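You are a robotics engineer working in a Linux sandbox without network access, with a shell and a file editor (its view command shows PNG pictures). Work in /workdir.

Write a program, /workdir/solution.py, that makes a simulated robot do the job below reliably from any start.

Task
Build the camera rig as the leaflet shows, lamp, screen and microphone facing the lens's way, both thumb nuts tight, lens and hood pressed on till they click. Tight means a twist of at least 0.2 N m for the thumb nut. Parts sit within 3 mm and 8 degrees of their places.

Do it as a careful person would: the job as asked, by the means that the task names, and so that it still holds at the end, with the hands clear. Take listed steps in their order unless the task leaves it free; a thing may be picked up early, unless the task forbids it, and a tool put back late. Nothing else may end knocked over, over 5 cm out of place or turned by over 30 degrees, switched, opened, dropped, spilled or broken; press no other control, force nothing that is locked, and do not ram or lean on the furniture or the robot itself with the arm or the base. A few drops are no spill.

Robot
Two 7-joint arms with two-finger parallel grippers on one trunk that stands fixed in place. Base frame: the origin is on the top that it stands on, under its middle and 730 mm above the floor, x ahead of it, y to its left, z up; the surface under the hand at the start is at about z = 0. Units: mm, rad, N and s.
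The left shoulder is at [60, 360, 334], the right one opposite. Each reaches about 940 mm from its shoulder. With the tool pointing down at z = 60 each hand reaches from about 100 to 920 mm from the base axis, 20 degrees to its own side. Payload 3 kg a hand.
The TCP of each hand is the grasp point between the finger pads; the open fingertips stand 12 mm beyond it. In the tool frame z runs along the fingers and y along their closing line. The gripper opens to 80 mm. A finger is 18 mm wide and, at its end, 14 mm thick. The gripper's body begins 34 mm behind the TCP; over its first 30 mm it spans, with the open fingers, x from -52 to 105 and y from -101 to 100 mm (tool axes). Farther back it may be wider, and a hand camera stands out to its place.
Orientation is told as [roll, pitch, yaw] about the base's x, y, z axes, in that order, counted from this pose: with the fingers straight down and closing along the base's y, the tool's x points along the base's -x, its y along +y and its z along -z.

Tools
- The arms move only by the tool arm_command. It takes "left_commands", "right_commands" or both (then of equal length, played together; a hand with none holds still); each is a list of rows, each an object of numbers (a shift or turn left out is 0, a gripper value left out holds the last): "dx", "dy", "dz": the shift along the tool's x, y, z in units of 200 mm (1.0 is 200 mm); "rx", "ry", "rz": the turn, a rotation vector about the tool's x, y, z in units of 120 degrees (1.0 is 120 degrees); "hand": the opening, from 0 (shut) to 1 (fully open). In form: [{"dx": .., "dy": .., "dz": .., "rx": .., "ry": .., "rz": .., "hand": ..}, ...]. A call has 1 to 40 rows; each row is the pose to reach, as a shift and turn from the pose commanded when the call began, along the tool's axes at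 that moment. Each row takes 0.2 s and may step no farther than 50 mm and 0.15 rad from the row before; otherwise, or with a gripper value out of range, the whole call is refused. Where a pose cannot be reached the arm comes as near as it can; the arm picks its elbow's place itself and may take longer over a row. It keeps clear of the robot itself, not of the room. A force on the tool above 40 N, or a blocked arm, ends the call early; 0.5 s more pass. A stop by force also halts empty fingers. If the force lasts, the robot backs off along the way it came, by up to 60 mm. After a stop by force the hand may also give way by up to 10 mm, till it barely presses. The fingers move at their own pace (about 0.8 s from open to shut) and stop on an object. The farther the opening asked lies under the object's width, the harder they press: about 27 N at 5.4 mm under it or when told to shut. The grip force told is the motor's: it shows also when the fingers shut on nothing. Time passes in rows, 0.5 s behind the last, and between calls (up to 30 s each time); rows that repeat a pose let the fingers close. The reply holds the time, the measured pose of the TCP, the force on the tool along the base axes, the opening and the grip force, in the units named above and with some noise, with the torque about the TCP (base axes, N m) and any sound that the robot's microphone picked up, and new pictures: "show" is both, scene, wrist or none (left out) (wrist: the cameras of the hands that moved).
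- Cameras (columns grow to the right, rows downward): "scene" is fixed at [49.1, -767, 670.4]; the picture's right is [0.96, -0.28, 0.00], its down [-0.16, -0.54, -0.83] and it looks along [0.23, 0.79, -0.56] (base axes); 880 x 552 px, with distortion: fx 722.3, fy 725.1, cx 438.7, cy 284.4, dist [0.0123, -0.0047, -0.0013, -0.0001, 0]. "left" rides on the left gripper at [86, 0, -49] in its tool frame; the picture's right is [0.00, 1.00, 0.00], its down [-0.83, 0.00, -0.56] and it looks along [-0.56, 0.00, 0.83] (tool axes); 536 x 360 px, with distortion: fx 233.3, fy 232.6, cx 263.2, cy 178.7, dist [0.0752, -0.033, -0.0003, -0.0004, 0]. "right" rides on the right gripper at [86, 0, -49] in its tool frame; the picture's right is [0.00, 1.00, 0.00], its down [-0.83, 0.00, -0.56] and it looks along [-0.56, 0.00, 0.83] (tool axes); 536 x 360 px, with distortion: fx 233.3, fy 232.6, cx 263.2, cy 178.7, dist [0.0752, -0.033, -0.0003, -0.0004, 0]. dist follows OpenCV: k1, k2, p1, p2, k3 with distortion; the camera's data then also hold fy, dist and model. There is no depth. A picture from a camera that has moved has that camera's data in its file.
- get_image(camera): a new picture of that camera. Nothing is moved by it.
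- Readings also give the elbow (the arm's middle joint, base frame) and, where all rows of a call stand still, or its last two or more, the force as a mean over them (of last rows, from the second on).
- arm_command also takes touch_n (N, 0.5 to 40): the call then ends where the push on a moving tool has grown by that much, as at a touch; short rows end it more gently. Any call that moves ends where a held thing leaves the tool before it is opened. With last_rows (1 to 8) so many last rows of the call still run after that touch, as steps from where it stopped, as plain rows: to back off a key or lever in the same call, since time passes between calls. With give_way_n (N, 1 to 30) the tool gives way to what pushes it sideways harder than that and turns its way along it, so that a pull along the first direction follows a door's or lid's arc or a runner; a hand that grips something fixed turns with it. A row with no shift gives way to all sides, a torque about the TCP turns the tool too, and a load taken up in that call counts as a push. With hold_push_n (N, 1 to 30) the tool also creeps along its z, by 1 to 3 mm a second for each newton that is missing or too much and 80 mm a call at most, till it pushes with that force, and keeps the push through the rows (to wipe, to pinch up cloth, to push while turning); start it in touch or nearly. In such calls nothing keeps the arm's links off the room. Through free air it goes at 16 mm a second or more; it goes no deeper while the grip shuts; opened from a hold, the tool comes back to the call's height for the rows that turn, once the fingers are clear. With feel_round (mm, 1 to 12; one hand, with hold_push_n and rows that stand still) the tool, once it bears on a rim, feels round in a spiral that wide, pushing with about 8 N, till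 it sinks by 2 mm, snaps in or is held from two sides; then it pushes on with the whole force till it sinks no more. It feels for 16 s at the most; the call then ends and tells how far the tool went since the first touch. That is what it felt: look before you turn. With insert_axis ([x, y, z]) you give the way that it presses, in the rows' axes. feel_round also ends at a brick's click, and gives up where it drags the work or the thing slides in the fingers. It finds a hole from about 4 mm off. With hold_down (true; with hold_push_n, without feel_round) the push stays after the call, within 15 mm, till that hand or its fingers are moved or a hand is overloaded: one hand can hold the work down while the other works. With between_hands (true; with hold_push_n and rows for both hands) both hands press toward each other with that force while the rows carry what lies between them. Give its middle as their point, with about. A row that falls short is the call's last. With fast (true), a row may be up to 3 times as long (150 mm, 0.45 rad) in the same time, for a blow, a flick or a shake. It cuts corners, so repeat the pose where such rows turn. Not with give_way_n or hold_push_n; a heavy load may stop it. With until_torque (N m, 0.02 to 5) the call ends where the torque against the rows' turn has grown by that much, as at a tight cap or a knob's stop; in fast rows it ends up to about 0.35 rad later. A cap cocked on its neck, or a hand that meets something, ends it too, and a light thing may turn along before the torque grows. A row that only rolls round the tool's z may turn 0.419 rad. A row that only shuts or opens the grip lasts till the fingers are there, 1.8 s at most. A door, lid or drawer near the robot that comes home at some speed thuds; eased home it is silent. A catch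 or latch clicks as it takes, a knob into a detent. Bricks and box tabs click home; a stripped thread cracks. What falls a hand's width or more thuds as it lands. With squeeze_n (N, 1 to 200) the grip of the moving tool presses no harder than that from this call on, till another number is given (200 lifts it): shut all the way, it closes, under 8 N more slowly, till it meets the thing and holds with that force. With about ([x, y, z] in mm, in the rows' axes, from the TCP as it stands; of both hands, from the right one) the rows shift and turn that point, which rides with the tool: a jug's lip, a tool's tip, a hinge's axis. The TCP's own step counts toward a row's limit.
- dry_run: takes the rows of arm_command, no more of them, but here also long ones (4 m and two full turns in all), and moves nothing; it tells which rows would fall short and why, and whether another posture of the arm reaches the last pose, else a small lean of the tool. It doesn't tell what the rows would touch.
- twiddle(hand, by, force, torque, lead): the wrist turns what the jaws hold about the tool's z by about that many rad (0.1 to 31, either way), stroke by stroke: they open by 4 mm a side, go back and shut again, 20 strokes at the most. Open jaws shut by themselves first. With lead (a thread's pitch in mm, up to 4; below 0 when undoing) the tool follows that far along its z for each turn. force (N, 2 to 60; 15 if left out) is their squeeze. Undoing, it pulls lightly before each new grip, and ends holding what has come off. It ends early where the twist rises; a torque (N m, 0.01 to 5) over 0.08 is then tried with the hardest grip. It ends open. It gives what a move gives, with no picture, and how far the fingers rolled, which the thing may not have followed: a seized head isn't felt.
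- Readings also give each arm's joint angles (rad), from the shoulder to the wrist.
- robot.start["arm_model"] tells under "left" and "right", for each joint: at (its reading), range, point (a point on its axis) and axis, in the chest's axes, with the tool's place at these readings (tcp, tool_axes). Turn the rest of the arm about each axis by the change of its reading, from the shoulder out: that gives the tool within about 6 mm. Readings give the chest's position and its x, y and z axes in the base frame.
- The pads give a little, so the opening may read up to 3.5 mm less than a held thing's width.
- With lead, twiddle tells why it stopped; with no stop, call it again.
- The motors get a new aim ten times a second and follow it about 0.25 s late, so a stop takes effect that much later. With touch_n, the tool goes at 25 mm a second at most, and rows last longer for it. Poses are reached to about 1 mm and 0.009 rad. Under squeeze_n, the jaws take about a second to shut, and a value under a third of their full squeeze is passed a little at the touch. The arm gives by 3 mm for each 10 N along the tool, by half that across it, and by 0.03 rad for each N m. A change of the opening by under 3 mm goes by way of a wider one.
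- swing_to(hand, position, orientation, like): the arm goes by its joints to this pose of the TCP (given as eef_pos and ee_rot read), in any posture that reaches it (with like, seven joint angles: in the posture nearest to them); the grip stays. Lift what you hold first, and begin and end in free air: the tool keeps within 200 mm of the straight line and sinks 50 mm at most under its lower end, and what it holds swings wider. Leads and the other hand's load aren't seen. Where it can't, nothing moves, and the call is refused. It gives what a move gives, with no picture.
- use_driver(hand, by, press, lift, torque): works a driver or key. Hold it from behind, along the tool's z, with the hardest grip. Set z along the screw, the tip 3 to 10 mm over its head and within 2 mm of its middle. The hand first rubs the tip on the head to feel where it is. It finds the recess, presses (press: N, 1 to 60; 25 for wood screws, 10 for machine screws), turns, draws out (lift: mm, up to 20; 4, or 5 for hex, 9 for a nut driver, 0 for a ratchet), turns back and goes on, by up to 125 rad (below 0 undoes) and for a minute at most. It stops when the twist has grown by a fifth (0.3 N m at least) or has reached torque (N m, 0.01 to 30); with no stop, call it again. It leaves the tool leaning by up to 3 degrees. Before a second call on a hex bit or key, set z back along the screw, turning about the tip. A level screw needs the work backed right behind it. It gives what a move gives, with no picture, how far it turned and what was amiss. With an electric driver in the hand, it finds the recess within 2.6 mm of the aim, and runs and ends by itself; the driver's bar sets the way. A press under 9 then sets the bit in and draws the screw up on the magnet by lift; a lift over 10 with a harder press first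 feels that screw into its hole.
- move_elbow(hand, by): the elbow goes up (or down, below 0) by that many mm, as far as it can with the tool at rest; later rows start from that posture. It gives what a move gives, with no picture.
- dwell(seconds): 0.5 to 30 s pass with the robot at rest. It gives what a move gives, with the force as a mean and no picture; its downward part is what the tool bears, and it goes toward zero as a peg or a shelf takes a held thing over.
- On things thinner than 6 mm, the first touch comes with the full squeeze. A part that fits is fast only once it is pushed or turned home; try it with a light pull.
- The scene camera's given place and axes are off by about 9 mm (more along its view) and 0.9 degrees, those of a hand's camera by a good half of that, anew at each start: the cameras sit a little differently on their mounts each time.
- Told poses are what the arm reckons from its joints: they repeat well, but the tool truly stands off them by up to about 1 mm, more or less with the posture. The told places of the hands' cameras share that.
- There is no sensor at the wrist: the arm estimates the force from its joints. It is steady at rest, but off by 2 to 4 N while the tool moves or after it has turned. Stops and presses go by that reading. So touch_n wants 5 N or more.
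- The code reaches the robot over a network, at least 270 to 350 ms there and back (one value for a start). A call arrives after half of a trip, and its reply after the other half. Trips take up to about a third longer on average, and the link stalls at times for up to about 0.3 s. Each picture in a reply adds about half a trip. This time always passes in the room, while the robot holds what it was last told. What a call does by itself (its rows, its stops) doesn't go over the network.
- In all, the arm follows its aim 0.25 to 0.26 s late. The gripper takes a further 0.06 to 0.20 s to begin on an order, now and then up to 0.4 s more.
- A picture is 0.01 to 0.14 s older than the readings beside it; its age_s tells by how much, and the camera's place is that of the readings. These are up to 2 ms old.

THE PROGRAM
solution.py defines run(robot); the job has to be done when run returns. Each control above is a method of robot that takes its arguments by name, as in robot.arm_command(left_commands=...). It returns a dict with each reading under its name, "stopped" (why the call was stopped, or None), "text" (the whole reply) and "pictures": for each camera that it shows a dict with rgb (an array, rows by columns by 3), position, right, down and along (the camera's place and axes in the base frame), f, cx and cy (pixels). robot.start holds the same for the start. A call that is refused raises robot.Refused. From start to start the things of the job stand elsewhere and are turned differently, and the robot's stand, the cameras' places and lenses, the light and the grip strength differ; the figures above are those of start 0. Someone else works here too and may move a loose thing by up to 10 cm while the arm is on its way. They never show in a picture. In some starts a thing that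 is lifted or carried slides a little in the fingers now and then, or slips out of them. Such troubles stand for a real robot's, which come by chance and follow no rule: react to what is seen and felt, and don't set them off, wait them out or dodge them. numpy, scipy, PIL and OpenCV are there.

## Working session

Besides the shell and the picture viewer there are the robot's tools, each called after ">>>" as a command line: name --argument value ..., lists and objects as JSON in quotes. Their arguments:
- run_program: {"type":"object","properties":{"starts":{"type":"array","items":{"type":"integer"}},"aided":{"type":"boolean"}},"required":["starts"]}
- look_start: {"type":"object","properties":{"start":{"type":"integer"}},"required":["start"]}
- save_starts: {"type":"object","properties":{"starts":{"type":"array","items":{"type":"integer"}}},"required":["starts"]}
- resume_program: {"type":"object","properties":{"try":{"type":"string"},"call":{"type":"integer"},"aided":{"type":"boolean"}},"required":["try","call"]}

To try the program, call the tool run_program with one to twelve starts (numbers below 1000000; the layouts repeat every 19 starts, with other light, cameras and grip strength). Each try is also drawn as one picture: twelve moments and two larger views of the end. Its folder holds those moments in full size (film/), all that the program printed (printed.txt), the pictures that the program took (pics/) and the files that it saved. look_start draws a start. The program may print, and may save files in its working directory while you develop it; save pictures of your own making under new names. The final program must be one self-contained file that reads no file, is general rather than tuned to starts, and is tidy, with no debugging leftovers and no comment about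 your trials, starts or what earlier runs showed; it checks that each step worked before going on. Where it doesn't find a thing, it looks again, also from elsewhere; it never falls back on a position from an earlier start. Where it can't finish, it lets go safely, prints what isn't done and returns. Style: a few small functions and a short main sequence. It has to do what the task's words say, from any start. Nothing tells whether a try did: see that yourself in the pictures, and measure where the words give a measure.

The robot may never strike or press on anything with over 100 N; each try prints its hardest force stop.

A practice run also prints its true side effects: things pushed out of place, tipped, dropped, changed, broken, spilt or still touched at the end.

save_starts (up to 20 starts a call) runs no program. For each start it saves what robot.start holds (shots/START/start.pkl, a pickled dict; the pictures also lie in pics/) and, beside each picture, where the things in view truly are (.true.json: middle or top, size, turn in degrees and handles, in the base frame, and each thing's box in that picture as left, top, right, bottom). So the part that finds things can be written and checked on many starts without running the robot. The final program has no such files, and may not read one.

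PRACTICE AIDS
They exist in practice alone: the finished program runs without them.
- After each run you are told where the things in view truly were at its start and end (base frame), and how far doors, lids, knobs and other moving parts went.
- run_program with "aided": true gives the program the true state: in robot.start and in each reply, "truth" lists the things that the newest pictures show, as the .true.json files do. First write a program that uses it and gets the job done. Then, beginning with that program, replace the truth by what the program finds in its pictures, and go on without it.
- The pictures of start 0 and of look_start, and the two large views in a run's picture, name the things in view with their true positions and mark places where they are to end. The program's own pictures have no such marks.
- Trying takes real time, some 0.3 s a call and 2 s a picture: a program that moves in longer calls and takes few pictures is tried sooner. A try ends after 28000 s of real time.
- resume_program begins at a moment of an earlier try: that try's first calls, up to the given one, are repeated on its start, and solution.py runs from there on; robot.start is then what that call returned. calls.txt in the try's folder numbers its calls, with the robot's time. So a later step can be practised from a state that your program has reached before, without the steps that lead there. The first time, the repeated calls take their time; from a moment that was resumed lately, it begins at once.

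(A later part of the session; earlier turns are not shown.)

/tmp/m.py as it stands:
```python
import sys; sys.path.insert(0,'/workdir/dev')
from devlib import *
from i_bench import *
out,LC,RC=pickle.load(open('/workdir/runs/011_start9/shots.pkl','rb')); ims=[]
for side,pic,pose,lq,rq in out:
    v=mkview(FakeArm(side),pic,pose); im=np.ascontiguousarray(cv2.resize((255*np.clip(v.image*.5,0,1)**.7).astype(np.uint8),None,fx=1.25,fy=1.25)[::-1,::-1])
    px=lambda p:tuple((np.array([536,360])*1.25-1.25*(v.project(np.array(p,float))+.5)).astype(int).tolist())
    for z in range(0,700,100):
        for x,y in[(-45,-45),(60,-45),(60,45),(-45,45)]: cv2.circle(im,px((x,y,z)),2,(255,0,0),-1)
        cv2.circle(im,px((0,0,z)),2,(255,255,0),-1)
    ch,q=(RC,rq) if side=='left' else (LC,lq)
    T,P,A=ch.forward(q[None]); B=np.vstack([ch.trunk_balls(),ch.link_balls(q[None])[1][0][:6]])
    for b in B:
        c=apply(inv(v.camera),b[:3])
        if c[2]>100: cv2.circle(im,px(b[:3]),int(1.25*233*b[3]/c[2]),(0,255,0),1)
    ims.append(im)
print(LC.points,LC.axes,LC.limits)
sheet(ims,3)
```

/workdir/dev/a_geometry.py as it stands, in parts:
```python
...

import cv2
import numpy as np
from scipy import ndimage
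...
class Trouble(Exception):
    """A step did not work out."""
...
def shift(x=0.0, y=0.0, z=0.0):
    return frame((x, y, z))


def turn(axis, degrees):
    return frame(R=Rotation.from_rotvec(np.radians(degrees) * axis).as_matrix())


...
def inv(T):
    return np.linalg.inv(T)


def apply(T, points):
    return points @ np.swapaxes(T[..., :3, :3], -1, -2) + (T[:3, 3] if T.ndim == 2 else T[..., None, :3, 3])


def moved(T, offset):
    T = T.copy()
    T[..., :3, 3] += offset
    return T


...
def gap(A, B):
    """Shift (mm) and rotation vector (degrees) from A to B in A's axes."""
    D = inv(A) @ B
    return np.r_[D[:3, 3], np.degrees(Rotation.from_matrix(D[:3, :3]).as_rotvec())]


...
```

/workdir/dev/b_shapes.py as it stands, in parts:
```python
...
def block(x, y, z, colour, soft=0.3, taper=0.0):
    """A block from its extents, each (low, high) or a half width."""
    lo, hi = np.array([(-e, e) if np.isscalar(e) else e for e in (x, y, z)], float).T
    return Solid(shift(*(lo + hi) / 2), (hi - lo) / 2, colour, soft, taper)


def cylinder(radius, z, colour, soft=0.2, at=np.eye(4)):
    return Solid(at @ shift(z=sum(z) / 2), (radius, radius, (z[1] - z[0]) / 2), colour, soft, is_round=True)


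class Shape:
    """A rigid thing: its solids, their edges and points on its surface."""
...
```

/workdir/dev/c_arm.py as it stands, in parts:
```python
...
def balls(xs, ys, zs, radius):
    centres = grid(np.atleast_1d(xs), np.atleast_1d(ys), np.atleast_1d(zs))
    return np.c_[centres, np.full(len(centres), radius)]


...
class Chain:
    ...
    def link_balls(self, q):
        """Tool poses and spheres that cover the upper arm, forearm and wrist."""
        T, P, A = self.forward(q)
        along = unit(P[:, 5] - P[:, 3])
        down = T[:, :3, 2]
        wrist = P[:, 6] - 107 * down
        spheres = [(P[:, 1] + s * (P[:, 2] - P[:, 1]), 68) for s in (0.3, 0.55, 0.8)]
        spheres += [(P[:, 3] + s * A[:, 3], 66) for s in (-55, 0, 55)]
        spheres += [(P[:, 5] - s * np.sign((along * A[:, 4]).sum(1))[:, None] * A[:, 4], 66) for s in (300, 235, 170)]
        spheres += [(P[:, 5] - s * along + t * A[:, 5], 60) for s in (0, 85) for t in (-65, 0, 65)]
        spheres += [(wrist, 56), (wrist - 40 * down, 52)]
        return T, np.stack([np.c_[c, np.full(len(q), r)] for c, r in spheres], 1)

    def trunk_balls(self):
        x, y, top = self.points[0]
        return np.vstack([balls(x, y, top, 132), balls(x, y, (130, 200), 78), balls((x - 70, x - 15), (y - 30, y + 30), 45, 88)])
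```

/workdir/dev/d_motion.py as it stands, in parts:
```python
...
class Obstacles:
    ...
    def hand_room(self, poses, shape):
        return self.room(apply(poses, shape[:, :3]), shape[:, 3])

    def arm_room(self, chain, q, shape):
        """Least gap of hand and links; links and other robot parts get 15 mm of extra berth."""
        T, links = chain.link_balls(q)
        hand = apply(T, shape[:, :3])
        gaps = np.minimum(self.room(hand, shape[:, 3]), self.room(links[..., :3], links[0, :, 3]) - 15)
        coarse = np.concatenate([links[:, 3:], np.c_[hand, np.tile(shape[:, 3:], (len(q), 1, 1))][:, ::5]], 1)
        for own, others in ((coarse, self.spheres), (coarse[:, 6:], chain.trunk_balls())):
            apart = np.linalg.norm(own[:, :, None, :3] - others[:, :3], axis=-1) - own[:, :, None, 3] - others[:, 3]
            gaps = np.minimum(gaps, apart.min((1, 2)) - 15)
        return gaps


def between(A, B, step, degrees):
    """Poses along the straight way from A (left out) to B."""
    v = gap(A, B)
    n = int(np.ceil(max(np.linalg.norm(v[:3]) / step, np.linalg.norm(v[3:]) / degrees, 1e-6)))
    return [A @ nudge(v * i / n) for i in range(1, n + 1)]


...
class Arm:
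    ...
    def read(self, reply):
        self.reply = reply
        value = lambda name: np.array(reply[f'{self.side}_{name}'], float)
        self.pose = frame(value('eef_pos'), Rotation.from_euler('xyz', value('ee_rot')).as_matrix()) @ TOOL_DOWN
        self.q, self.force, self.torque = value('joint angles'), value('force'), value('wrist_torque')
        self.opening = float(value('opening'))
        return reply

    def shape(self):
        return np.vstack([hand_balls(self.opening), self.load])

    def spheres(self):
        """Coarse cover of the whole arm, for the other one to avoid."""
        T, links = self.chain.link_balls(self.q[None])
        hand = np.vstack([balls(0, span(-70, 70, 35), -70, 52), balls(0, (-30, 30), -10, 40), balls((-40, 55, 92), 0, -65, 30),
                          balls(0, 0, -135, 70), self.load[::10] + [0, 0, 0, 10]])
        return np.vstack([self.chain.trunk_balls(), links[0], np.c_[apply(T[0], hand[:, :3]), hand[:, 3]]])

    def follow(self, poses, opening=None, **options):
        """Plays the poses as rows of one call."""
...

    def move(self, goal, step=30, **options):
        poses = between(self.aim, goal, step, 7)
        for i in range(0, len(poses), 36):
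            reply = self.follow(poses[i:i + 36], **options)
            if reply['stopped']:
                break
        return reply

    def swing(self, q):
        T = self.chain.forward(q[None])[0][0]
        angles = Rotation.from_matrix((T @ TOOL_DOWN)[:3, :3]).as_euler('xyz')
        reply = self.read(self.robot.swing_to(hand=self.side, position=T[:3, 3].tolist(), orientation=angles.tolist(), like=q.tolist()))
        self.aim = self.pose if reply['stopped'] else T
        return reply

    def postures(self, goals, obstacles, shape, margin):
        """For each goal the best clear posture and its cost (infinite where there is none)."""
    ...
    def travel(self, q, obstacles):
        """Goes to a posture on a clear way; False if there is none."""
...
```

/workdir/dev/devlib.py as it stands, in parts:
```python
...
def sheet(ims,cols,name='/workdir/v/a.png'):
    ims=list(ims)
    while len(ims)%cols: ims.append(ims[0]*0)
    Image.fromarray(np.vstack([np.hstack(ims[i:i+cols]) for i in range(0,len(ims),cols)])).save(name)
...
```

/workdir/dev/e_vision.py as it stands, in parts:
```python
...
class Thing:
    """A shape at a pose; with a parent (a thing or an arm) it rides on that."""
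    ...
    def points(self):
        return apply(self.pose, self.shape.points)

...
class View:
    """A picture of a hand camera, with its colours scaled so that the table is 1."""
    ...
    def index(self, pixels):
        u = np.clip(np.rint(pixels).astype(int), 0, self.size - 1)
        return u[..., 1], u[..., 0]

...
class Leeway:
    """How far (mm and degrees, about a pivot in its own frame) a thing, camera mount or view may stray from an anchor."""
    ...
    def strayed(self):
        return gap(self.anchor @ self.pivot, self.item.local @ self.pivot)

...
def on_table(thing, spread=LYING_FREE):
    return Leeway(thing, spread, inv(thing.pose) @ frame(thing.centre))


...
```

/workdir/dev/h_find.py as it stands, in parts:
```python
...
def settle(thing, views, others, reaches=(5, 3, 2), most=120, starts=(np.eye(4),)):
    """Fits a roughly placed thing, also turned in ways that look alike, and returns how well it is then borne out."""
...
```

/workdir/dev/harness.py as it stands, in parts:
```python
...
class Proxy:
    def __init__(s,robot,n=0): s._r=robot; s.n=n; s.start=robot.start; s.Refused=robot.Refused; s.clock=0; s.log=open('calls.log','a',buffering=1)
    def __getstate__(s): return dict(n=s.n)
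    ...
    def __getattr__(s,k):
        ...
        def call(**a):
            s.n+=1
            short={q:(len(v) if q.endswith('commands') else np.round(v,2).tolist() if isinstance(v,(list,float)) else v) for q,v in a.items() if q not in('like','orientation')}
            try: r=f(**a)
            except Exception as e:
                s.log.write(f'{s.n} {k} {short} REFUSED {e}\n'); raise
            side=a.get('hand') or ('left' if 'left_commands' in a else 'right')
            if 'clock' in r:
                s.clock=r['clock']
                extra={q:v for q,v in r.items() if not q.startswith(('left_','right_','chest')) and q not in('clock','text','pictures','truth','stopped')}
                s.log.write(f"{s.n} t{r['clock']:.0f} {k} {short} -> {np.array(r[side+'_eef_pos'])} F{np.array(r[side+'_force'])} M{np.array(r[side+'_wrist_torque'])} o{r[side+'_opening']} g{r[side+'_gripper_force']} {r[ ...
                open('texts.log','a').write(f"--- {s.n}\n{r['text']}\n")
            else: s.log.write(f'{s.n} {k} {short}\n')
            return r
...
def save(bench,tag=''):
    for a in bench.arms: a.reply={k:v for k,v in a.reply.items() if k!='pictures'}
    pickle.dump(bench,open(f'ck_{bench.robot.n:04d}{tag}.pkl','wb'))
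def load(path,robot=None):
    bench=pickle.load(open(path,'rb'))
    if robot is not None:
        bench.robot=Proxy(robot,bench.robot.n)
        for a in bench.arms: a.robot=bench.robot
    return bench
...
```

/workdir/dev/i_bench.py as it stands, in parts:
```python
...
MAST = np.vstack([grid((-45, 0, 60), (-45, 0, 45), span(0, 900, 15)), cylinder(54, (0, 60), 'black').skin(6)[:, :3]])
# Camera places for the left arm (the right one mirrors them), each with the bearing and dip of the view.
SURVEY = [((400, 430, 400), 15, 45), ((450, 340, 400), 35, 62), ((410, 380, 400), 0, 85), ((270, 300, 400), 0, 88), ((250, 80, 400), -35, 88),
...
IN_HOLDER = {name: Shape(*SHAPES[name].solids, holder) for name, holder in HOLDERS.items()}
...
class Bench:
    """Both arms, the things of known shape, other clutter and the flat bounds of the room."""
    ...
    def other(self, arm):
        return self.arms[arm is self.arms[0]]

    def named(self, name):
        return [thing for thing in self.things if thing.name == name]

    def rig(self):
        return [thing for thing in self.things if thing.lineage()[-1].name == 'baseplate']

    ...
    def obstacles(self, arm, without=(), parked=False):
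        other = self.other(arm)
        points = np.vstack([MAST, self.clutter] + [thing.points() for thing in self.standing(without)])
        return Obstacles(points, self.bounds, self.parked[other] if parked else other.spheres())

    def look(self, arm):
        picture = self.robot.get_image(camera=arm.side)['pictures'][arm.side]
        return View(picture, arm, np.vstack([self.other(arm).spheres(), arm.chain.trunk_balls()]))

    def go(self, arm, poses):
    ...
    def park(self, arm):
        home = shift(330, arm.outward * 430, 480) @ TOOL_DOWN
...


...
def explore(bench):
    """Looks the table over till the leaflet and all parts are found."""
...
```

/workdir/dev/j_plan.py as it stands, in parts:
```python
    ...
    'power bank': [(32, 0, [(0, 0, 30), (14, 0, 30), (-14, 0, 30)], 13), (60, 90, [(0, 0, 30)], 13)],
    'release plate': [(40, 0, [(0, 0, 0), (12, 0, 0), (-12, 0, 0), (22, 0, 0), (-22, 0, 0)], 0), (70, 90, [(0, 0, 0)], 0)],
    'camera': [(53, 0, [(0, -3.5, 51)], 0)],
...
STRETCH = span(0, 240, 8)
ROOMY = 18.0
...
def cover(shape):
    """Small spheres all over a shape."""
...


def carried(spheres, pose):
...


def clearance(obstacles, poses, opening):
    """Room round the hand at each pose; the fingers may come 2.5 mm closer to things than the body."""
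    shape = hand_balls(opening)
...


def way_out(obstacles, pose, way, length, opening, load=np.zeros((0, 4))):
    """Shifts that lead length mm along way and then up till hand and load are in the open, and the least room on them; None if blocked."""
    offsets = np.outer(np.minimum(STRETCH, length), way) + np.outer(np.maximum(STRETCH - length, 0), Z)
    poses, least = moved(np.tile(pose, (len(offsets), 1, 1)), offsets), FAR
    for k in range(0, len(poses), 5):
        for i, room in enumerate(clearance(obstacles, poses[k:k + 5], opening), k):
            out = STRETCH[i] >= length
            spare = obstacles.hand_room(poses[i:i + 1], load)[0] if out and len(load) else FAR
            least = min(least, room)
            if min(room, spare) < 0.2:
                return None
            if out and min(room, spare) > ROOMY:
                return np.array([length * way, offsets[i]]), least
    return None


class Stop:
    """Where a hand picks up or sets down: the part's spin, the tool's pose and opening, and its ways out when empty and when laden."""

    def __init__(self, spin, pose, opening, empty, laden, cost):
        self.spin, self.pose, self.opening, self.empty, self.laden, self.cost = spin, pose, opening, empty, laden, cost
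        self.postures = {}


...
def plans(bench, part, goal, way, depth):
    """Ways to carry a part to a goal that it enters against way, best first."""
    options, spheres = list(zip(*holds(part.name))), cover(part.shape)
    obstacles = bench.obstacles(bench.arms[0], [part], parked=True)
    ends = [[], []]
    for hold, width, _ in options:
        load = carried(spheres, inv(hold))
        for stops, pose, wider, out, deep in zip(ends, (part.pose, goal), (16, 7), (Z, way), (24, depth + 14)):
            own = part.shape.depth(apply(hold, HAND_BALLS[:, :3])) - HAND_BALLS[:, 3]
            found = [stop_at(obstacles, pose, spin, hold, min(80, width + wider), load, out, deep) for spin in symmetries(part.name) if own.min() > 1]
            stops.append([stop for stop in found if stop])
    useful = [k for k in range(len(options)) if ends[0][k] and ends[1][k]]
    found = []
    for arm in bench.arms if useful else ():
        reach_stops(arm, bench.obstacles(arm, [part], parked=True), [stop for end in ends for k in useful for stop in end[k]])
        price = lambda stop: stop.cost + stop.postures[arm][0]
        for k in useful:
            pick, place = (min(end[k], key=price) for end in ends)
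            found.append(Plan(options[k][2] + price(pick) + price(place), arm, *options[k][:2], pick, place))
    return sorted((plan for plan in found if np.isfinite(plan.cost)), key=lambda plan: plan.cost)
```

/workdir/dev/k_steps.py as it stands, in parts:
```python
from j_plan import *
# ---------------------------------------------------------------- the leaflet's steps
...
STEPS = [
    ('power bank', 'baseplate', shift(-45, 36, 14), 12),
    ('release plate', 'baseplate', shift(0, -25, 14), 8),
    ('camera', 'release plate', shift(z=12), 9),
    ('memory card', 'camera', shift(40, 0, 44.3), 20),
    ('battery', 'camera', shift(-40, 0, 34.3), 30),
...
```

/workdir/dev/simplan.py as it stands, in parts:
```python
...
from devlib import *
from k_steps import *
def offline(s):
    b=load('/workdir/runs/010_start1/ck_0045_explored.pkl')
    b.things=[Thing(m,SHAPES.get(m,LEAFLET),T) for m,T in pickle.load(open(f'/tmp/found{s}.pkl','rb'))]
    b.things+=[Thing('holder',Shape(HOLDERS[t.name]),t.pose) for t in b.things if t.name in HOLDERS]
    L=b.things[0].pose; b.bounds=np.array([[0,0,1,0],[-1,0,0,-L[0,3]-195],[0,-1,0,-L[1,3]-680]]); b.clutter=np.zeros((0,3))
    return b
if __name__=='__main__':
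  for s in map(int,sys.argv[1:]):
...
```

View /workdir/v/a.png

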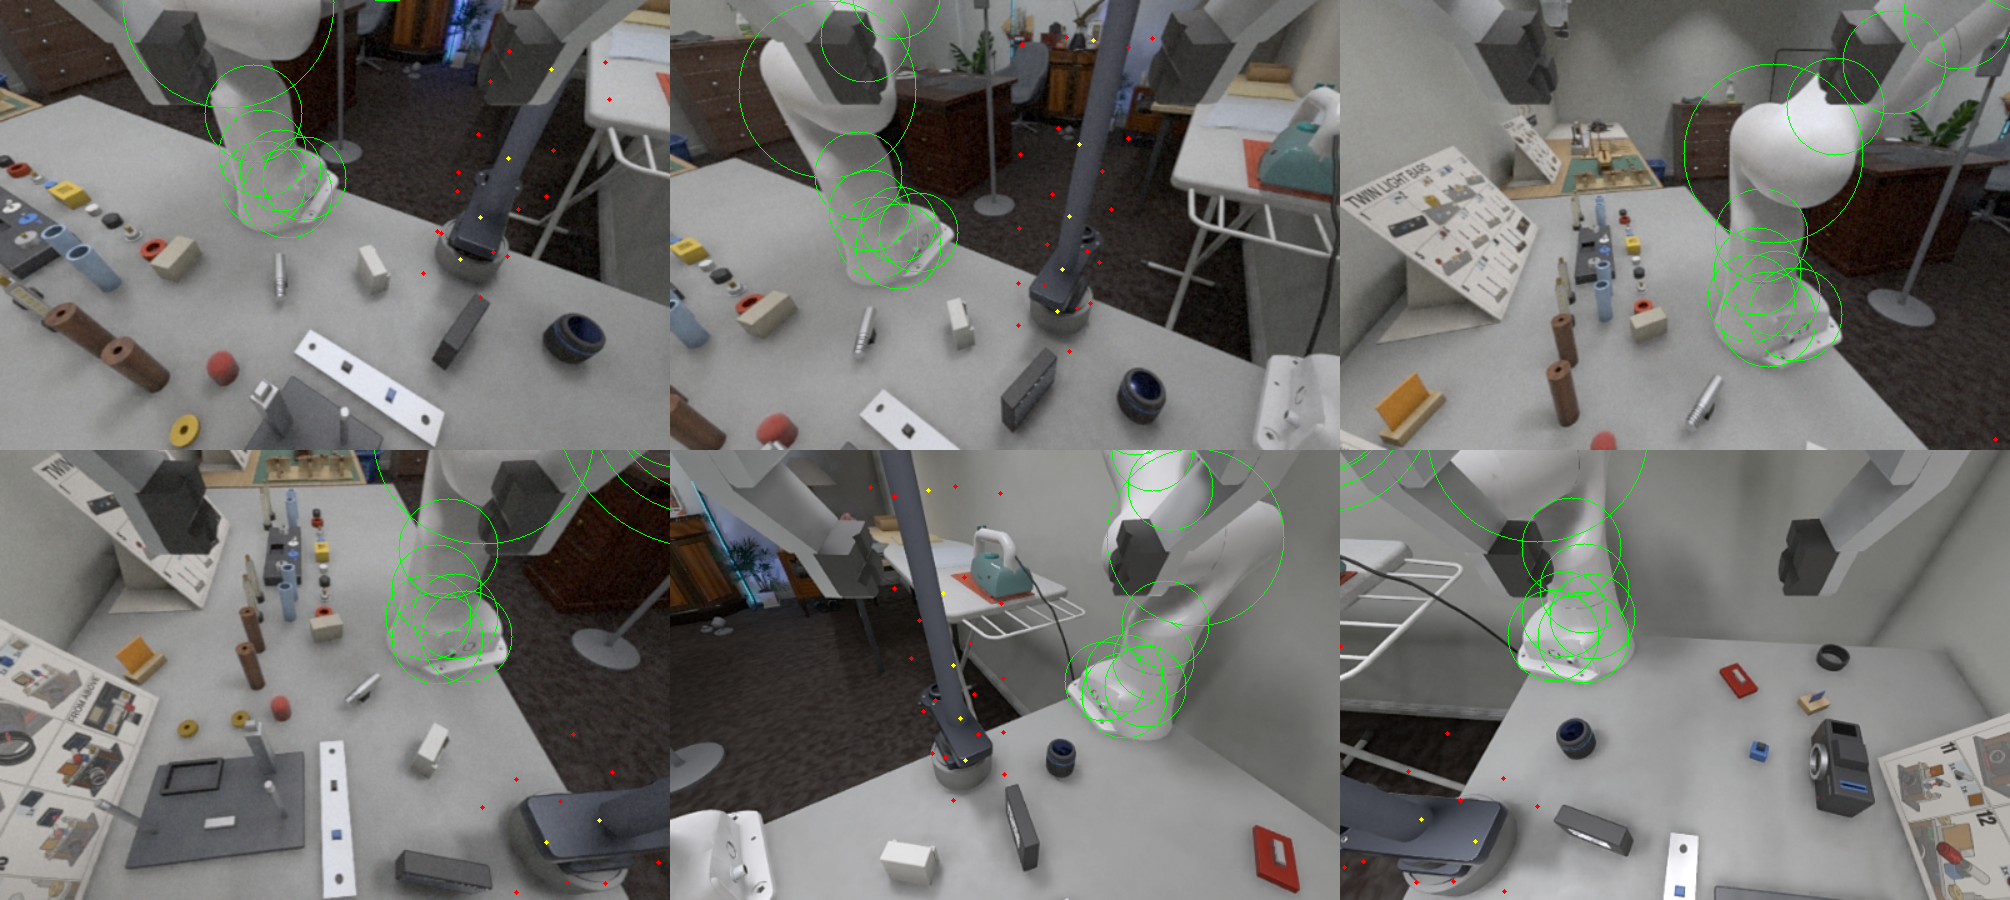

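```bash
cd /workdir/dev; python - <<'E'
p='c_arm.py'; s=open(p).read()
s=s.replace('''cover the upper arm, forearm and wrist."""''','''cover the shoulder, upper arm, forearm and wrist."""''')
s=s.replace('''        spheres = [(P[:, 1] + s * (P[:, 2] - P[:, 1]), 68) for s in (0.3, 0.55, 0.8)]
''','''        spheres = [(P[:, 1] + s * A[:, 1], 66) for s in (-66, 0, 66)]
        spheres += [(P[:, 1] + s * (P[:, 2] - P[:, 1]), 68) for s in (0.3, 0.55, 0.8)]
''')
s=s.replace('''        x, y, top = self.points[0]
        return np.vstack([balls(x, y, top, 132), balls(x, y, (130, 200), 78), balls((x - 70, x - 15), (y - 30, y + 30), 45, 88)])''',
'''        x, y, _ = self.points[0]
        return np.vstack([balls(x, y, (25, 70), 80), balls(x, y, (120, 160, 200), 66), balls(x, y, 260, 90), balls((x - 90, x - 45), (y - 40, y + 40), 25, 66)])''')
open(p,'w').write(s)
p='d_motion.py'; s=open(p).read()
a=s.index("    def arm_room("); b=s.index("def between(")
s=s[:a]+'''    def arm_room(self, chain, q, shape):
        """Least gap of hand and links, with some extra berth for the links and round the robot."""
        T, links = chain.link_balls(q)
        hand = apply(T, shape[:, :3])
        gaps = np.minimum(self.room(hand, shape[:, 3]), self.room(links[:, 3:, :3], links[0, 3:, 3]) - 12)
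        coarse = np.concatenate([links, np.c_[hand, np.tile(shape[:, 3:], (len(q), 1, 1))][:, ::5]], 1)
        for own, others in ((coarse[:, 3:], self.spheres[None]), (coarse[:, 12:], chain.trunk_balls()[None]), (coarse[:, 12:], links[:, :4])):
            apart = np.linalg.norm(own[:, :, None, :3] - others[:, None, :, :3], axis=-1) - own[:, :, None, 3] - others[:, None, :, 3]
            gaps = np.minimum(gaps, apart.min((1, 2)) - 10)
        return gaps


'''+s[b:]
open(p,'w').write(s)
p='i_bench.py'; s=open(p).read()
a=s.index("MAST = "); b=s.index("# Camera places")
s=s[:a]+"MAST = Shape(cylinder(55, (0, 40), 'slate'), block((-130, 50), 34, (0, 85), 'slate'), cylinder(21, (0, 900), 'slate', at=shift(-26)), step=7).points\n"+s[b:]
open(p,'w').write(s)
p='j_plan.py'; s=open(p).read()
a=s.index("def way_out("); b=s.index("class Stop:")
s=s[:a]+'''def way_out(obstacles, pose, way, length, opening, load=np.zeros((0, 4))):
    """Shifts that lead length mm along way and then up to where hand and load have most room, and the least room on them; None if blocked."""
    offsets = np.outer(np.minimum(STRETCH, length), way) + np.outer(np.maximum(STRETCH - length, 0), Z)
    poses, rooms, best = moved(np.tile(pose, (len(offsets), 1, 1)), offsets), [], (2.0, None)
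    for i, out in enumerate(STRETCH >= length):
        if i % 5 == 0:
            rooms.extend(clearance(obstacles, poses[i:i + 5], opening))
        room = min(rooms[i], obstacles.hand_room(poses[i:i + 1], load)[0]) if out and len(load) else rooms[i]
        if out and room > best[0] + 1:
            best = room, (np.array([length * way, offsets[i]]), min(rooms[:i + 1]))
        if room < 0.2 or best[0] > ROOMY:
            break
    return best[1]


'''+s[b:]
open(p,'w').write(s)
p='k_steps.py'; s=open(p).read()
l=s.split('\n'); i=[k for k,x in enumerate(l) if "('power bank'" in x][0]; l[i],l[i+1]=l[i+1],l[i]
open(p,'w').write('\n'.join(l))
p='simplan.py'; s=open(p).read()
s=s.replace("    return b\n","    b.parked={a:a.spheres() for a in b.arms}\n    return b\n")
open(p,'w').write(s)
p='/tmp/m.py'; s=open(p).read()
s=s.replace("""        for x,y in[(-45,-45),(60,-45),(60,45),(-45,45)]: cv2.circle(im,px((x,y,z)),2,(255,0,0),-1)
        cv2.circle(im,px((0,0,z)),2,(255,255,0),-1)
""","""        pass
    for p in MAST[::5]:
        if apply(inv(v.camera),p)[2]>50: cv2.circle(im,px(p),0,(255,0,0),-1)
""").replace("print(LC","#").replace("sheet(ims,3)","sheet([ims[k] for k in (0,1,3,4)],2)")
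open(p,'w').write(s)
E
python /tmp/m.py; python /tmp/why.py 8 'release plate' 'power bank' 'thumb nut' | cut -c1-420
```

```text
8 release plate [296. 177.] -43
   pick w40t-0x-0(1,r) w40t15x1(2,lr) w40t-0x12(1,r) w40t15x13(2,lr) w40t-15x11(2,lr) w40t-0x-12(1,r) w40t15x-11(2,lr) w40t-15x-13(1,noik) w40t30x-10(2,lr) w40t-0x22(1,lr) w40t15x23(2,lr) w40t-15x21(2,lr) w40t-0x-22(1,r) w40t15x-21(2,lr) w40t-15x-23(0,noik) w40t30x-20(2,lr) w70t15x0(2,lr) w70t-15x-0(2,lr) w70t30x0(2,lr) w70t-30x-0(0,lr)
   place w70t45x0(3,lr) w70t60x0(2,lr)
8 power bank [ 562. -311.] 39
   pick w32t-0x14(1,r) w32t-0x-14(1,r) w60t-0x-0(18,r) w60t15x0(5,r) w60t-15x-0(9,r)
   place w32t-0x-0(5,lr) w32t15x1(8,lr) w32t-0x14(9,lr) w32t15x15(2,lr) w32t15x-13(4,lr)
8 thumb nut [ 118. -227.] 35
   pick w27t-0x-0(1,noik)
   place w27t-0x-0(2,lr)
8 thumb nut [ 192. -188.] -17
   pick w27t-0x-0(1,l)
   place w27t-0x-0(2,lr)
```

View /workdir/v/a.png

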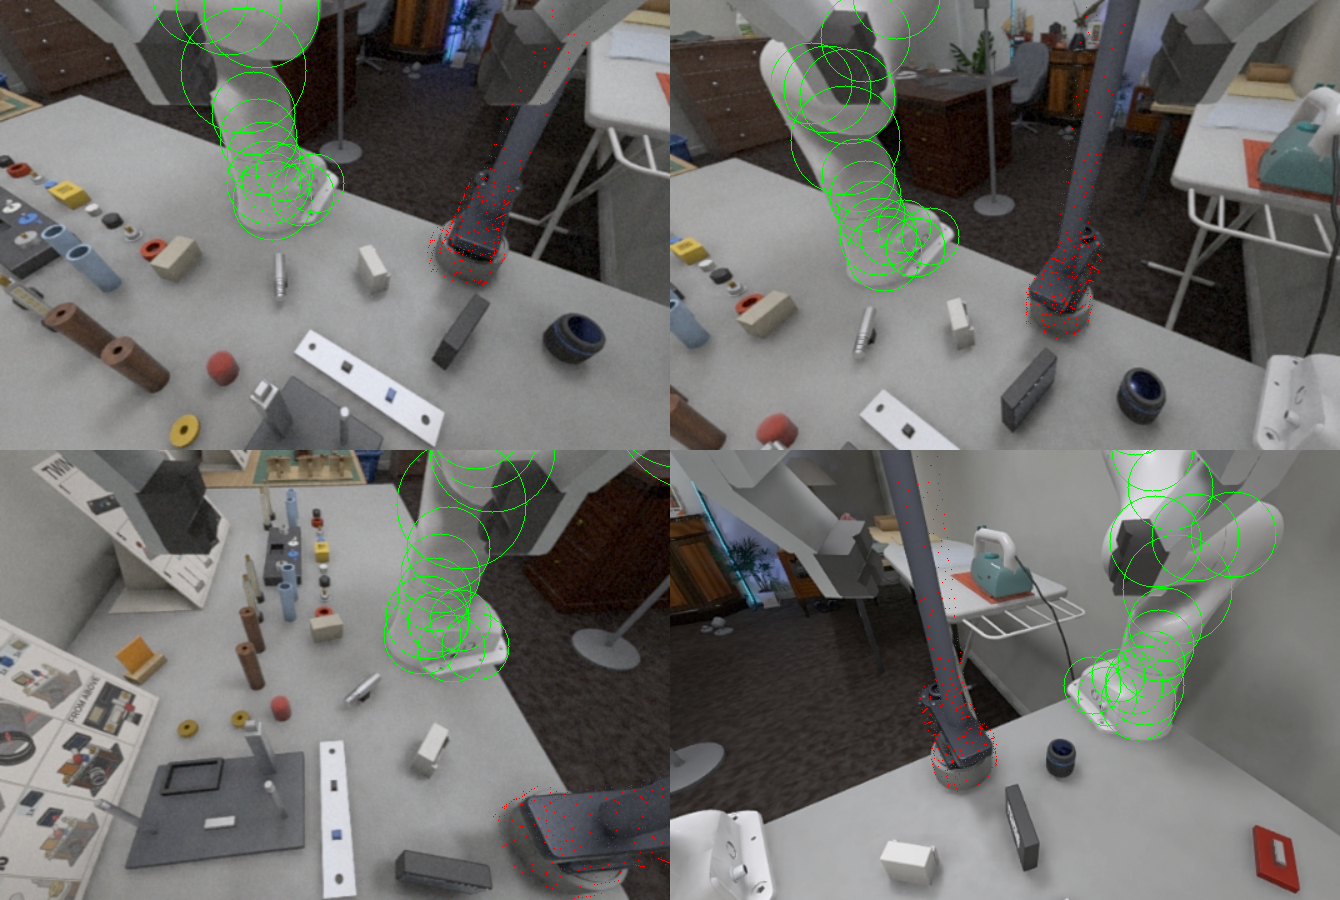

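```bash
cd /workdir/dev; python - <<'E'
p='c_arm.py'; s=open(p).read()
s=s.replace("for s in (-66, 0, 66)]","for s in (-74, 0, 74)]"); open(p,'w').write(s)
p='i_bench.py'; s=open(p).read()
s=s.replace("cylinder(21, (0, 900), 'slate', at=shift(-26))","block((-90, -4), 22, (0, 900), 'slate')")
s=s.replace("""        return View(picture, arm, np.vstack([self.other(arm).spheres(), arm.chain.trunk_balls()]))
""","""        hidden = np.vstack([self.other(arm).spheres(), arm.chain.trunk_balls()])
        snapshot(self, arm, picture, hidden)  # dev
        return View(picture, arm, hidden)
""")
open(p,'w').write(s)
p='a_geometry.py'; s=open(p).read()
s=s.replace("import cv2\n","from harness import log, snapshot  # dev\nimport cv2\n"); open(p,'w').write(s)
p='j_plan.py'; s=open(p).read()
s=s.replace("""    'release plate': [(40, 0, [(0, 0, 0), (12, 0, 0), (-12, 0, 0), (22, 0, 0), (-22, 0, 0)], 0), (70, 90, [(0, 0, 0)], 0)],""",
"""    'release plate': [(40, 0, [(0, 0, 0)], 0), (70, 90, [(0, 0, 0)], 0), (32, 90, [(0, 0, 12)], 11.5)],""")
s=s.replace("cover(part.shape)","cover(SHAPES[part.name])")
open(p,'w').write(s)
p='d_motion.py'; s=open(p).read()
a=s.index("    def move(self"); b=s.index("    def swing(")
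s=s[:a]+'''    def move(self, *goals, step=30, **options):
        """Goes straight from goal to goal."""
        poses = [pose for a, b in zip((self.aim, *goals), goals) for pose in between(a, b, step, 7)]
        for i in range(0, len(poses), 36):
            reply = self.follow(poses[i:i + 36], **options)
            if reply['stopped']:
                break
        return reply

    def allowing(self, goal):
        """The aim that puts the tool at a goal, given how it now lags its aim."""
        return goal @ inv(self.pose) @ self.aim

    def reach(self, goal):
        """Settles on a nearby pose to a tenth of a millimetre or degree."""
        for _ in range(3):
            log('   reach', gap(self.pose, goal))  # dev
            if np.abs(gap(self.pose, goal)).max() > 0.12 and self.move(self.allowing(goal))['stopped']:
                raise Trouble(f'the {self.side} hand met something')

    def set_opening(self, opening):
        return self.follow([self.aim], opening)

'''+s[b:]
open(p,'w').write(s)
p='harness.py'; s=open(p).read()
s+='''
LOG=[None]
def log(*a):
    if LOG[0] is not None: LOG[0].write('      # '+' '.join(f'{x:.2f}' if isinstance(x,float) else str(x) for x in a)+'\\n')
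def snapshot(bench,arm,picture,hidden):
    os.makedirs('views',exist_ok=True); T=bench.things
    things=[(t.name,len(t.shape.solids),t.local,None if t.parent is None else T.index(t.parent) if t.parent in T else t.parent.side) for t in T]
    pickle.dump(dict(side=arm.side,pic={k:v for k,v in picture.items() if k!='rgb'},png=cv2.imencode('.png',picture['rgb'])[1],pose=arm.pose,opening=arm.opening,hidden=hidden,
        mount=arm.mount.local,things=things,poses={a.side:a.pose for a in bench.arms}),open(f'views/{bench.robot.n:04d}.pkl','wb'))
'''
s=s.replace("s.log=open('calls.log','a',buffering=1)","s.log=LOG[0]=open('calls.log','a',buffering=1)")
s=s.replace("    pickle.dump(bench,open(f'ck_","    pickle.dump(bench,open(f'ck_")
open(p,'w').write(s)
E
cat > k_hands.py <<'E'
from j_plan import *
# ---------------------------------------------------------------- picking up and putting on

IN_HAND = np.array([1.0, 0.3, 0.7, 0.4, 1.0, 0.4])
SEATED = np.array([0.2, 0.2, 0.1, 0.15, 0.15, 0.4])
STANDING = np.array([3, 3, 0.5, 0.1, 0.1, 2])


def enter(bench, arm, stop, laden):
    """Brings the hand to the corner of its way in to a stop."""
    if not arm.travel(stop.postures[arm][1 + laden], bench.obstacles(arm)):
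        raise Trouble(f'the {arm.side} arm finds no clear way')
    if arm.move(moved(stop.pose, (stop.laden if laden else stop.empty)[0]))['stopped']:
        raise Trouble(f'the {arm.side} hand met something')


def leave(arm, way):
    arm.move(*[moved(arm.aim, offset) for offset in way], step=20)


def pick(bench, part, plan):
    arm, stop = plan.arm, plan.pick
    bench.park(bench.other(arm))
    arm.set_opening(stop.opening)
    enter(bench, arm, stop, False)
    before = part.pose
    belief = settle(part, [bench.look(arm)], bench.things, (8, 4, 2), 400)
    log('close-up', part.name, belief, gap(before, part.pose))  # dev
    pose = part.pose @ stop.spin @ plan.hold
    if arm.move(arm.allowing(moved(pose, 0.4 * stop.empty[0])), arm.allowing(pose), step=5, touch_n=8)['stopped']:
        raise Trouble(f'the {arm.side} hand met something')
    arm.reach(pose)
    arm.set_opening(0)
    log('opening', arm.opening, plan.width)  # dev
    if part.shape is IN_HOLDER.get(part.name):
        bench.things.append(Thing('holder', Shape(HOLDERS[part.name]), part.pose))
    part.shape, part.local, part.parent = SHAPES[part.name], inv(stop.spin @ plan.hold), arm
    arm.load = carried(cover(part.shape), part.local)
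    leave(arm, stop.laden)


def line_up(bench, arm, part, host, seat):
    """Brings the held part to a pose on its host, as the hand camera sees both."""
    base, *fitted = bench.rig()
    leeways = [Leeway(part, IN_HAND, inv(part.local)), on_table(base, STANDING)] + [Leeway(thing, SEATED) for thing in fitted]
    for _ in range(2):
        arm.reach(host.pose @ seat @ inv(part.local))
        support = fit(leeways, [bench.look(arm)], bench.things, (5, 3, 2))
        log('line up', support[:2], 'hand', leeways[0].strayed(), 'base', leeways[1].strayed(), 'off', gap(host.pose @ seat, part.pose))  # dev
    arm.reach(host.pose @ seat @ inv(part.local))


def let_go(bench, arm, part, stop, host):
    part.local, part.parent, arm.load = inv(host.pose) @ part.pose, host, arm.load[:0]
    arm.set_opening(stop.opening)
    leave(arm, stop.empty)
E
sed -i 's/from j_plan import/from k_hands import/' k_steps.py; git mv 2>/dev/null; mv k_steps.py l_steps.py; sed -i 's/from k_steps/from l_steps/' simplan.py
cat > /workdir/solution.py <<'E'
import sys; sys.path.insert(0,'/workdir/dev')
from harness import *
from l_steps import *
def run(robot):
    bench=Bench(Proxy(robot)); explore(bench); save(bench,'_explored')
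    for k,(name,hostname,seat,depth) in enumerate(STEPS[:8]):
        host=bench.named(hostname)[0]; goal=host.pose@seat
        opts=[(p.cost,p,part) for part in bench.named(name) if part.parent is None for p in plans(bench,part,goal,goal[:3,2],depth)[:1]]
        if not opts: print('no plan',name); return
        _,plan,part=min(opts,key=lambda o:o[0]); arm=plan.arm; log('=====',name,arm.side,plan.width,plan.hold[2,0])
        pick(bench,part,plan); enter(bench,arm,plan.place,True); S=seat@plan.place.spin
        line_up(bench,arm,part,host,S@shift(z=depth+5))
        axis=goal[:3,2]; left=lambda:gap(host.pose@S,part.pose)
        r=arm.move(moved(arm.aim,-axis*9),step=1,touch_n=6); log('mouth',left())
        if r['stopped']:
            r=arm.follow([arm.aim]*2,hold_push_n=10,feel_round=3,insert_axis=(-axis@arm.aim[:3,:3]).tolist()); log('felt',left())
        if left()[2]<depth-2:
            if left()[2]>6: r=arm.move(moved(arm.aim,-axis*(left()[2]-3)),step=3,touch_n=8); log('deep',left())
            r=arm.move(moved(arm.aim,-axis*(left()[2]+8)),step=1,touch_n=12); log('home',left())
        else: print('not in',name); return
        arm.move(moved(arm.aim,axis*0.5)); log('eased',left())
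        bench.look(arm)
        let_go(bench,arm,part,plan.place,host); part.local=S
        v=bench.look(arm); L=[Leeway(part,[2,2,4,2,2,3]),on_table(bench.rig()[0],STANDING)]; sup=fit(L,[v],bench.things); log('after',sup,L[0].strayed(),L[1].strayed()); part.local=S
        save(bench,f'_{k}')
E
```

```text
(no output)
```

>>> run_program --starts '[10,14]'

```text
start 10: the program crashed; ended at 118 s after 60 calls; force stops 1, the hardest at 40 N; side effects: rig release plate is still touched; picture: runs/012_start10/film.png
truly, at the start (base frame, mm): rig baseplate middle [430.0, -77.0, 69.0], turned -104.0 degrees; release plate middle [565.0, 275.0, 11.0], turned 159.0 degrees; video camera middle [393.0, 118.0, 39.0], turned -66.0 degrees; camera battery middle [236.0, 141.0, 21.0], turned 115.0 degrees; memory card middle [535.0, 205.0, 21.0], turned -123.0 degrees; side grip middle [386.0, -268.0, 45.0], turned 16.0 degrees; side grip middle [323.0, -358.0, 45.0], turned -106.0 degrees; bridge bar middle [236.0, 35.0, 10.0], turned 23.0 degrees; video lamp middle [222.0, -132.0, 26.0], turned 55.0 degrees; amber filter middle [455.0, -260.0, 34.0], turned -104.0 degrees; microphone middle [202.0, -368.0, 18.0], turned 136.0 degrees; windscreen middle [588.0, -433.0, 20.0], turned 2.0 degrees; monitor middle [257.0, 217.0, 31.0], turned 177.0 degrees; power bank middle [551.0, -363.0, 20.0], turned -97.0 degrees; thumb nut middle [452.0, -448.0, 7.0], turned -34.0 degrees; camera lens middle [484.0, 116.0, 26.0], turned 6.0 degrees
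truly, at the end (base frame, mm): rig baseplate middle [497.0, -9.0, 69.0], turned -90.0 degrees; release plate middle [399.0, -81.0, 45.0], turned 5.0 degrees; video camera middle [388.0, 126.0, 39.0], turned -59.0 degrees; camera battery middle [236.0, 141.0, 21.0], turned 115.0 degrees; memory card middle [535.0, 205.0, 21.0], turned -123.0 degrees; side grip middle [386.0, -268.0, 45.0], turned 16.0 degrees; side grip middle [323.0, -358.0, 45.0], turned -106.0 degrees; bridge bar middle [236.0, 35.0, 10.0], turned 23.0 degrees; video lamp middle [222.0, -132.0, 26.0], turned 55.0 degrees; amber filter middle [455.0, -260.0, 34.0], turned -104.0 degrees; shock mount middle [400.0, 210.0, 17.0], turned 131.0 degrees; microphone middle [202.0, -368.0, 18.0], turned 136.0 degrees; windscreen middle [588.0, -433.0, 20.0], turned 2.0 degrees; monitor middle [257.0, 217.0, 31.0], turned 177.0 degrees; power bank middle [551.0, -363.0, 20.0], turned -97.0 degrees; thumb nut middle [452.0, -448.0, 7.0], turned -34.0 degrees
Traceback (most recent call last):
  File "solution.py", line 12, in run
    line_up(bench,arm,part,host,S@shift(z=depth+5))
    ~~~~~~~^^^^^^^^^^^^^^^^^^^^^^^^^^^^^^^^^^^^^^^^
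  File "/workdir/dev/k_hands.py", line 47, in line_up
    arm.reach(host.pose @ seat @ inv(part.local))
    ~~~~~~~~~^^^^^^^^^^^^^^^^^^^^^^^^^^^^^^^^^^^^
  File "/workdir/dev/d_motion.py", line 139, in reach
    raise Trouble(f'the {self.side} hand met something')
a_geometry.Trouble: the left hand met something

start 14: the program ran to its end; ended at 66 s after 45 calls; force stops 0; side effects: none; picture: runs/012_start14/film.png
truly, at the start (base frame, mm): rig baseplate middle [372.0, -134.0, 69.0], turned 11.0 degrees; release plate middle [189.0, 46.0, 11.0], turned -44.0 degrees; video camera middle [477.0, 164.0, 39.0], turned -73.0 degrees; camera battery middle [264.0, 156.0, 21.0], turned -105.0 degrees; memory card middle [592.0, 258.0, 21.0], turned -88.0 degrees; side grip middle [349.0, -268.0, 45.0], turned -69.0 degrees; side grip middle [440.0, -23.0, 45.0], turned 2.0 degrees; bridge bar middle [149.0, -156.0, 10.0], turned -51.0 degrees; video lamp middle [355.0, 16.0, 26.0], turned 71.0 degrees; amber filter middle [513.0, -362.0, 34.0], turned -85.0 degrees; shock mount middle [317.0, -411.0, 17.0], turned -103.0 degrees; microphone middle [602.0, -355.0, 18.0], turned 65.0 degrees; windscreen middle [410.0, -305.0, 20.0], turned 122.0 degrees; monitor middle [342.0, 256.0, 31.0], turned -113.0 degrees; power bank middle [398.0, -386.0, 20.0], turned 39.0 degrees; thumb nut middle [430.0, 50.0, 7.0], turned -35.0 degrees
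truly, at the end (base frame, mm): rig baseplate middle [372.0, -134.0, 69.0], turned 11.0 degrees; release plate middle [189.0, 46.0, 11.0], turned -44.0 degrees; video camera middle [477.0, 164.0, 39.0], turned -73.0 degrees; camera battery middle [264.0, 156.0, 21.0], turned -105.0 degrees; memory card middle [592.0, 258.0, 21.0], turned -88.0 degrees; side grip middle [349.0, -268.0, 45.0], turned -69.0 degrees; side grip middle [440.0, -23.0, 45.0], turned 2.0 degrees; bridge bar middle [149.0, -156.0, 10.0], turned -51.0 degrees; video lamp middle [355.0, 16.0, 26.0], turned 71.0 degrees; amber filter middle [513.0, -362.0, 34.0], turned -85.0 degrees; shock mount middle [317.0, -411.0, 17.0], turned -103.0 degrees; microphone middle [602.0, -355.0, 18.0], turned 65.0 degrees; windscreen middle [410.0, -305.0, 20.0], turned 122.0 degrees; monitor middle [342.0, 256.0, 31.0], turned -113.0 degrees; power bank middle [398.0, -386.0, 20.0], turned 39.0 degrees; thumb nut middle [430.0, 50.0, 7.0], turned -35.0 degrees
no plan release plate
```

```bash
cd /workdir/runs/012_start10; tail -n +45 calls.log | cut -c1-260; tail -12 texts.log | cut -c1-400
```

```text
45 t63 swing_to {'hand': 'right', 'position': [330.0, -430.0, 480.0]} -> [ 330.  -430.   480.2] F[ 1.2  0.5 -1.6] M[-0.01  0.2  -0.11] o79.9 g0.1  
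      # ===== release plate left 32 0.71
46 t90 arm_command {'left_commands': 1} -> [329.9 430.1 479.7] F[-1.3 -0.8  0.3] M[ 0.17  0.02 -0.08] o47.9 g0.1  {"left joints allow a turn about the tool's z of": [4.712, -3.665]}
47 t93 swing_to {'hand': 'left', 'position': [579.44, 314.52, 67.45]} -> [579.2 314.8  67.2] F[-2.5  0.8 -2.9] M[0.19 0.2  0.32] o47.9 g0.0  
48 t94 arm_command {'left_commands': 1} -> [579.5 314.5  67.3] F[-2.4  1.4 -3.2] M[0.15 0.14 0.21] o47.9 g0.1  {"left joints allow a turn about the tool's z of": [5.236, -1.571]}
49 get_image {'camera': 'left'}
      # close-up release plate 0.92 [ 0.53 -0.51  0.    0.    0.   -0.2 ]
50 t98 arm_command {'left_commands': 12, 'touch_n': 8} -> [564.7 278.3  28. ] F[0.1 0.3 1.7] M[0.03 0.08 0.19] o47.9 g0.1  {"left joints allow a turn about the tool's z of": [5.236, -1.571]}
      #    reach [-0.11 -0.48  0.11  0.02 -0.09 -0.13]
51 t99 arm_command {'left_commands': 1} -> [565.5 278.1  28. ] F[ 0.  -0.8  1.4] M[0.03 0.08 0.1 ] o47.9 g0.1  {"left joints allow a turn about the tool's z of": [5.236, -1.571]}
      #    reach [-0.04  0.34  0.18  0.02 -0.09 -0.13]
52 t100 arm_command {'left_commands': 1} -> [565.6 278.6  27.8] F[-1.1 -0.9  0.6] M[-0.06 -0.05  0.27] o47.9 g0.1  {"left joints allow a turn about the tool's z of": [5.236, -1.571]}
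      #    reach [0.46 0.26 0.39 0.05 0.37 0.36]
53 t101 arm_command {'left_commands': 1} -> [564.7 276.8  28. ] F[-1.3  0.   0.4] M[0.01 0.08 0.37] o47.9 g0.0  {"left joints allow a turn about the tool's z of": [5.236, -1.571]}
54 t102 arm_command {'left_commands': 1} -> [564.7 277.4  27.7] F[-1.6 -0.3  0. ] M[0.03 0.02 0.19] o31.3 g34.2  {"left joints allow a turn about the tool's z of": [5.236, -1.571]}
      # opening 31.30 32
55 t104 arm_command {'left_commands': 3} -> [564.2 277.4  51.3] F[-0.2 -1.1 -0.5] M[ 0.01  0.06 -0.04] o31.3 g34.5  {"left joints allow a turn about the tool's z of": [5.236, -1.571]}
56 t106 swing_to {'hand': 'left', 'position': [564.12, 278.27, 111.48]} -> [563.9 278.4 110.7] F[ 0.7  0.9 -1.2] M[-0.17 -0.02 -0.03] o31.3 g34.6  
57 t110 swing_to {'hand': 'left', 'position': [333.82, -69.61, 215.85]} -> [332.8 -69.9 216.2] F[ 4.6 -5.1  5.4] M[-0.4   0.66 -0.02] o31.3 g33.6  
58 t112 swing_to {'hand': 'left', 'position': [403.82, -69.61, 105.85]} -> [404.  -69.3 105.8] F[ 3.9 -3.3  6. ] M[-0.62  0.8  -0.11] o31.3 g33.6  
59 t113 arm_command {'left_commands': 2} -> [403.7 -69.8  63.9] F[ 4.3 -4.3  7. ] M[-0.57  0.79  0.05] o31.3 g33.8  {"left joints allow a turn about the tool's z of": [4.363, -2.618]}
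      #    reach [  -3.36   -0.17    9.45  127.21   -0.32 -127.13]
60 t117 arm_command {'left_commands': 26} -> [399.9 -82.2  62.4] F[ 3.3 -3.1  3.3] M[-0.93  0.13  0.  ] o31.3 g34.3 stopped in row 18 (left hand): the force on the tool passed its limit at 40 N (the readings are from after the stop); the commanded pose is now 
right_ee_rot: [0.002, 0.0, -0.002]
right_force: [0.4, -1.3, 1.0]
right_wrist_torque: [0.18, 0.14, -0.1]
right_opening: 79.9
right_gripper_force: 0.1
right_joint angles: [-0.241, -0.883, -0.009, 2.438, -0.005, 1.587, -0.244]
right_elbow: [-126.3, -314.9, 598.0]
left joints allow a turn about the tool's z of: [3.665, -2.793]
chest position: [0.2, 0.1, 334.0]
chest axes: [[1.0, 0.0001, 0.0], [-0.0001, 1.0, 0.0], [0.0, 0.0, 1.0]]
stops so far: 1, the hardest at 40 N
stopped in row 18 (left hand): the force on the tool passed its limit at 40 N (the readings are from after the stop); the commanded pose is now the measured one
```

```bash
cd /workdir/dev; sed -i 's/SHAPES\[part.name\], inv(stop.spin @ plan.hold), arm/SHAPES[part.name], inv(plan.hold), arm/' k_hands.py
sed -i "s/not q.startswith(('left_','right_','chest'))/not q.startswith(('left','right','chest'))/" harness.py
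cp ../solution.py exp1.py
cat > /workdir/solution.py <<'E'
import sys; sys.path.insert(0,'/workdir/dev')
from harness import *
from l_steps import *
def run(robot):
    bench=Bench(Proxy(robot)); L,R=bench.arms
    for a in bench.arms: a.move(moved(a.pose,Z*max(0,400-a.pose[2,3])))
    bench.park(R); bench.go(L,[shift(400,0,300)@turn(Z,-40)@TOOL_DOWN]); a=L; A=a.aim
    def show(tag): print(f'{tag:10}',gap(a.aim,a.pose),'abs',gap(A,a.pose)[:3],'F',a.force,flush=True)
    show('swing')
    for i in range(3): a.follow([a.aim]); show('still1')
    for i in range(2): a.follow([a.aim]*6); show('still6')
    for i in range(2): a.read(robot.dwell(seconds=1.5)); show('dwell')
    for i in range(6): a.follow([a.aim@shift(0.3)]); show('x+.3')
    for i in range(5): a.follow([a.aim@shift(-0.3)]); show('x-.3')
    for i in range(5): a.follow([a.aim@shift(0,0.3)]*4); show('y+.3 x4')
    for i in range(4): a.move(a.aim@shift(z=4),step=1); show('down4')
    for i in range(3): a.move(a.aim@shift(z=4),step=1,touch_n=6); show('down4 t')
    for i in range(2): a.move(a.aim@shift(z=-20),step=10); show('up20'); a.move(a.aim@shift(z=20),step=5); show('down20')
    a.follow([a.aim]*3,hold_push_n=3); show('push')
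    print(a.reply['text'][-600:])
E
```

```text
(no output)
```

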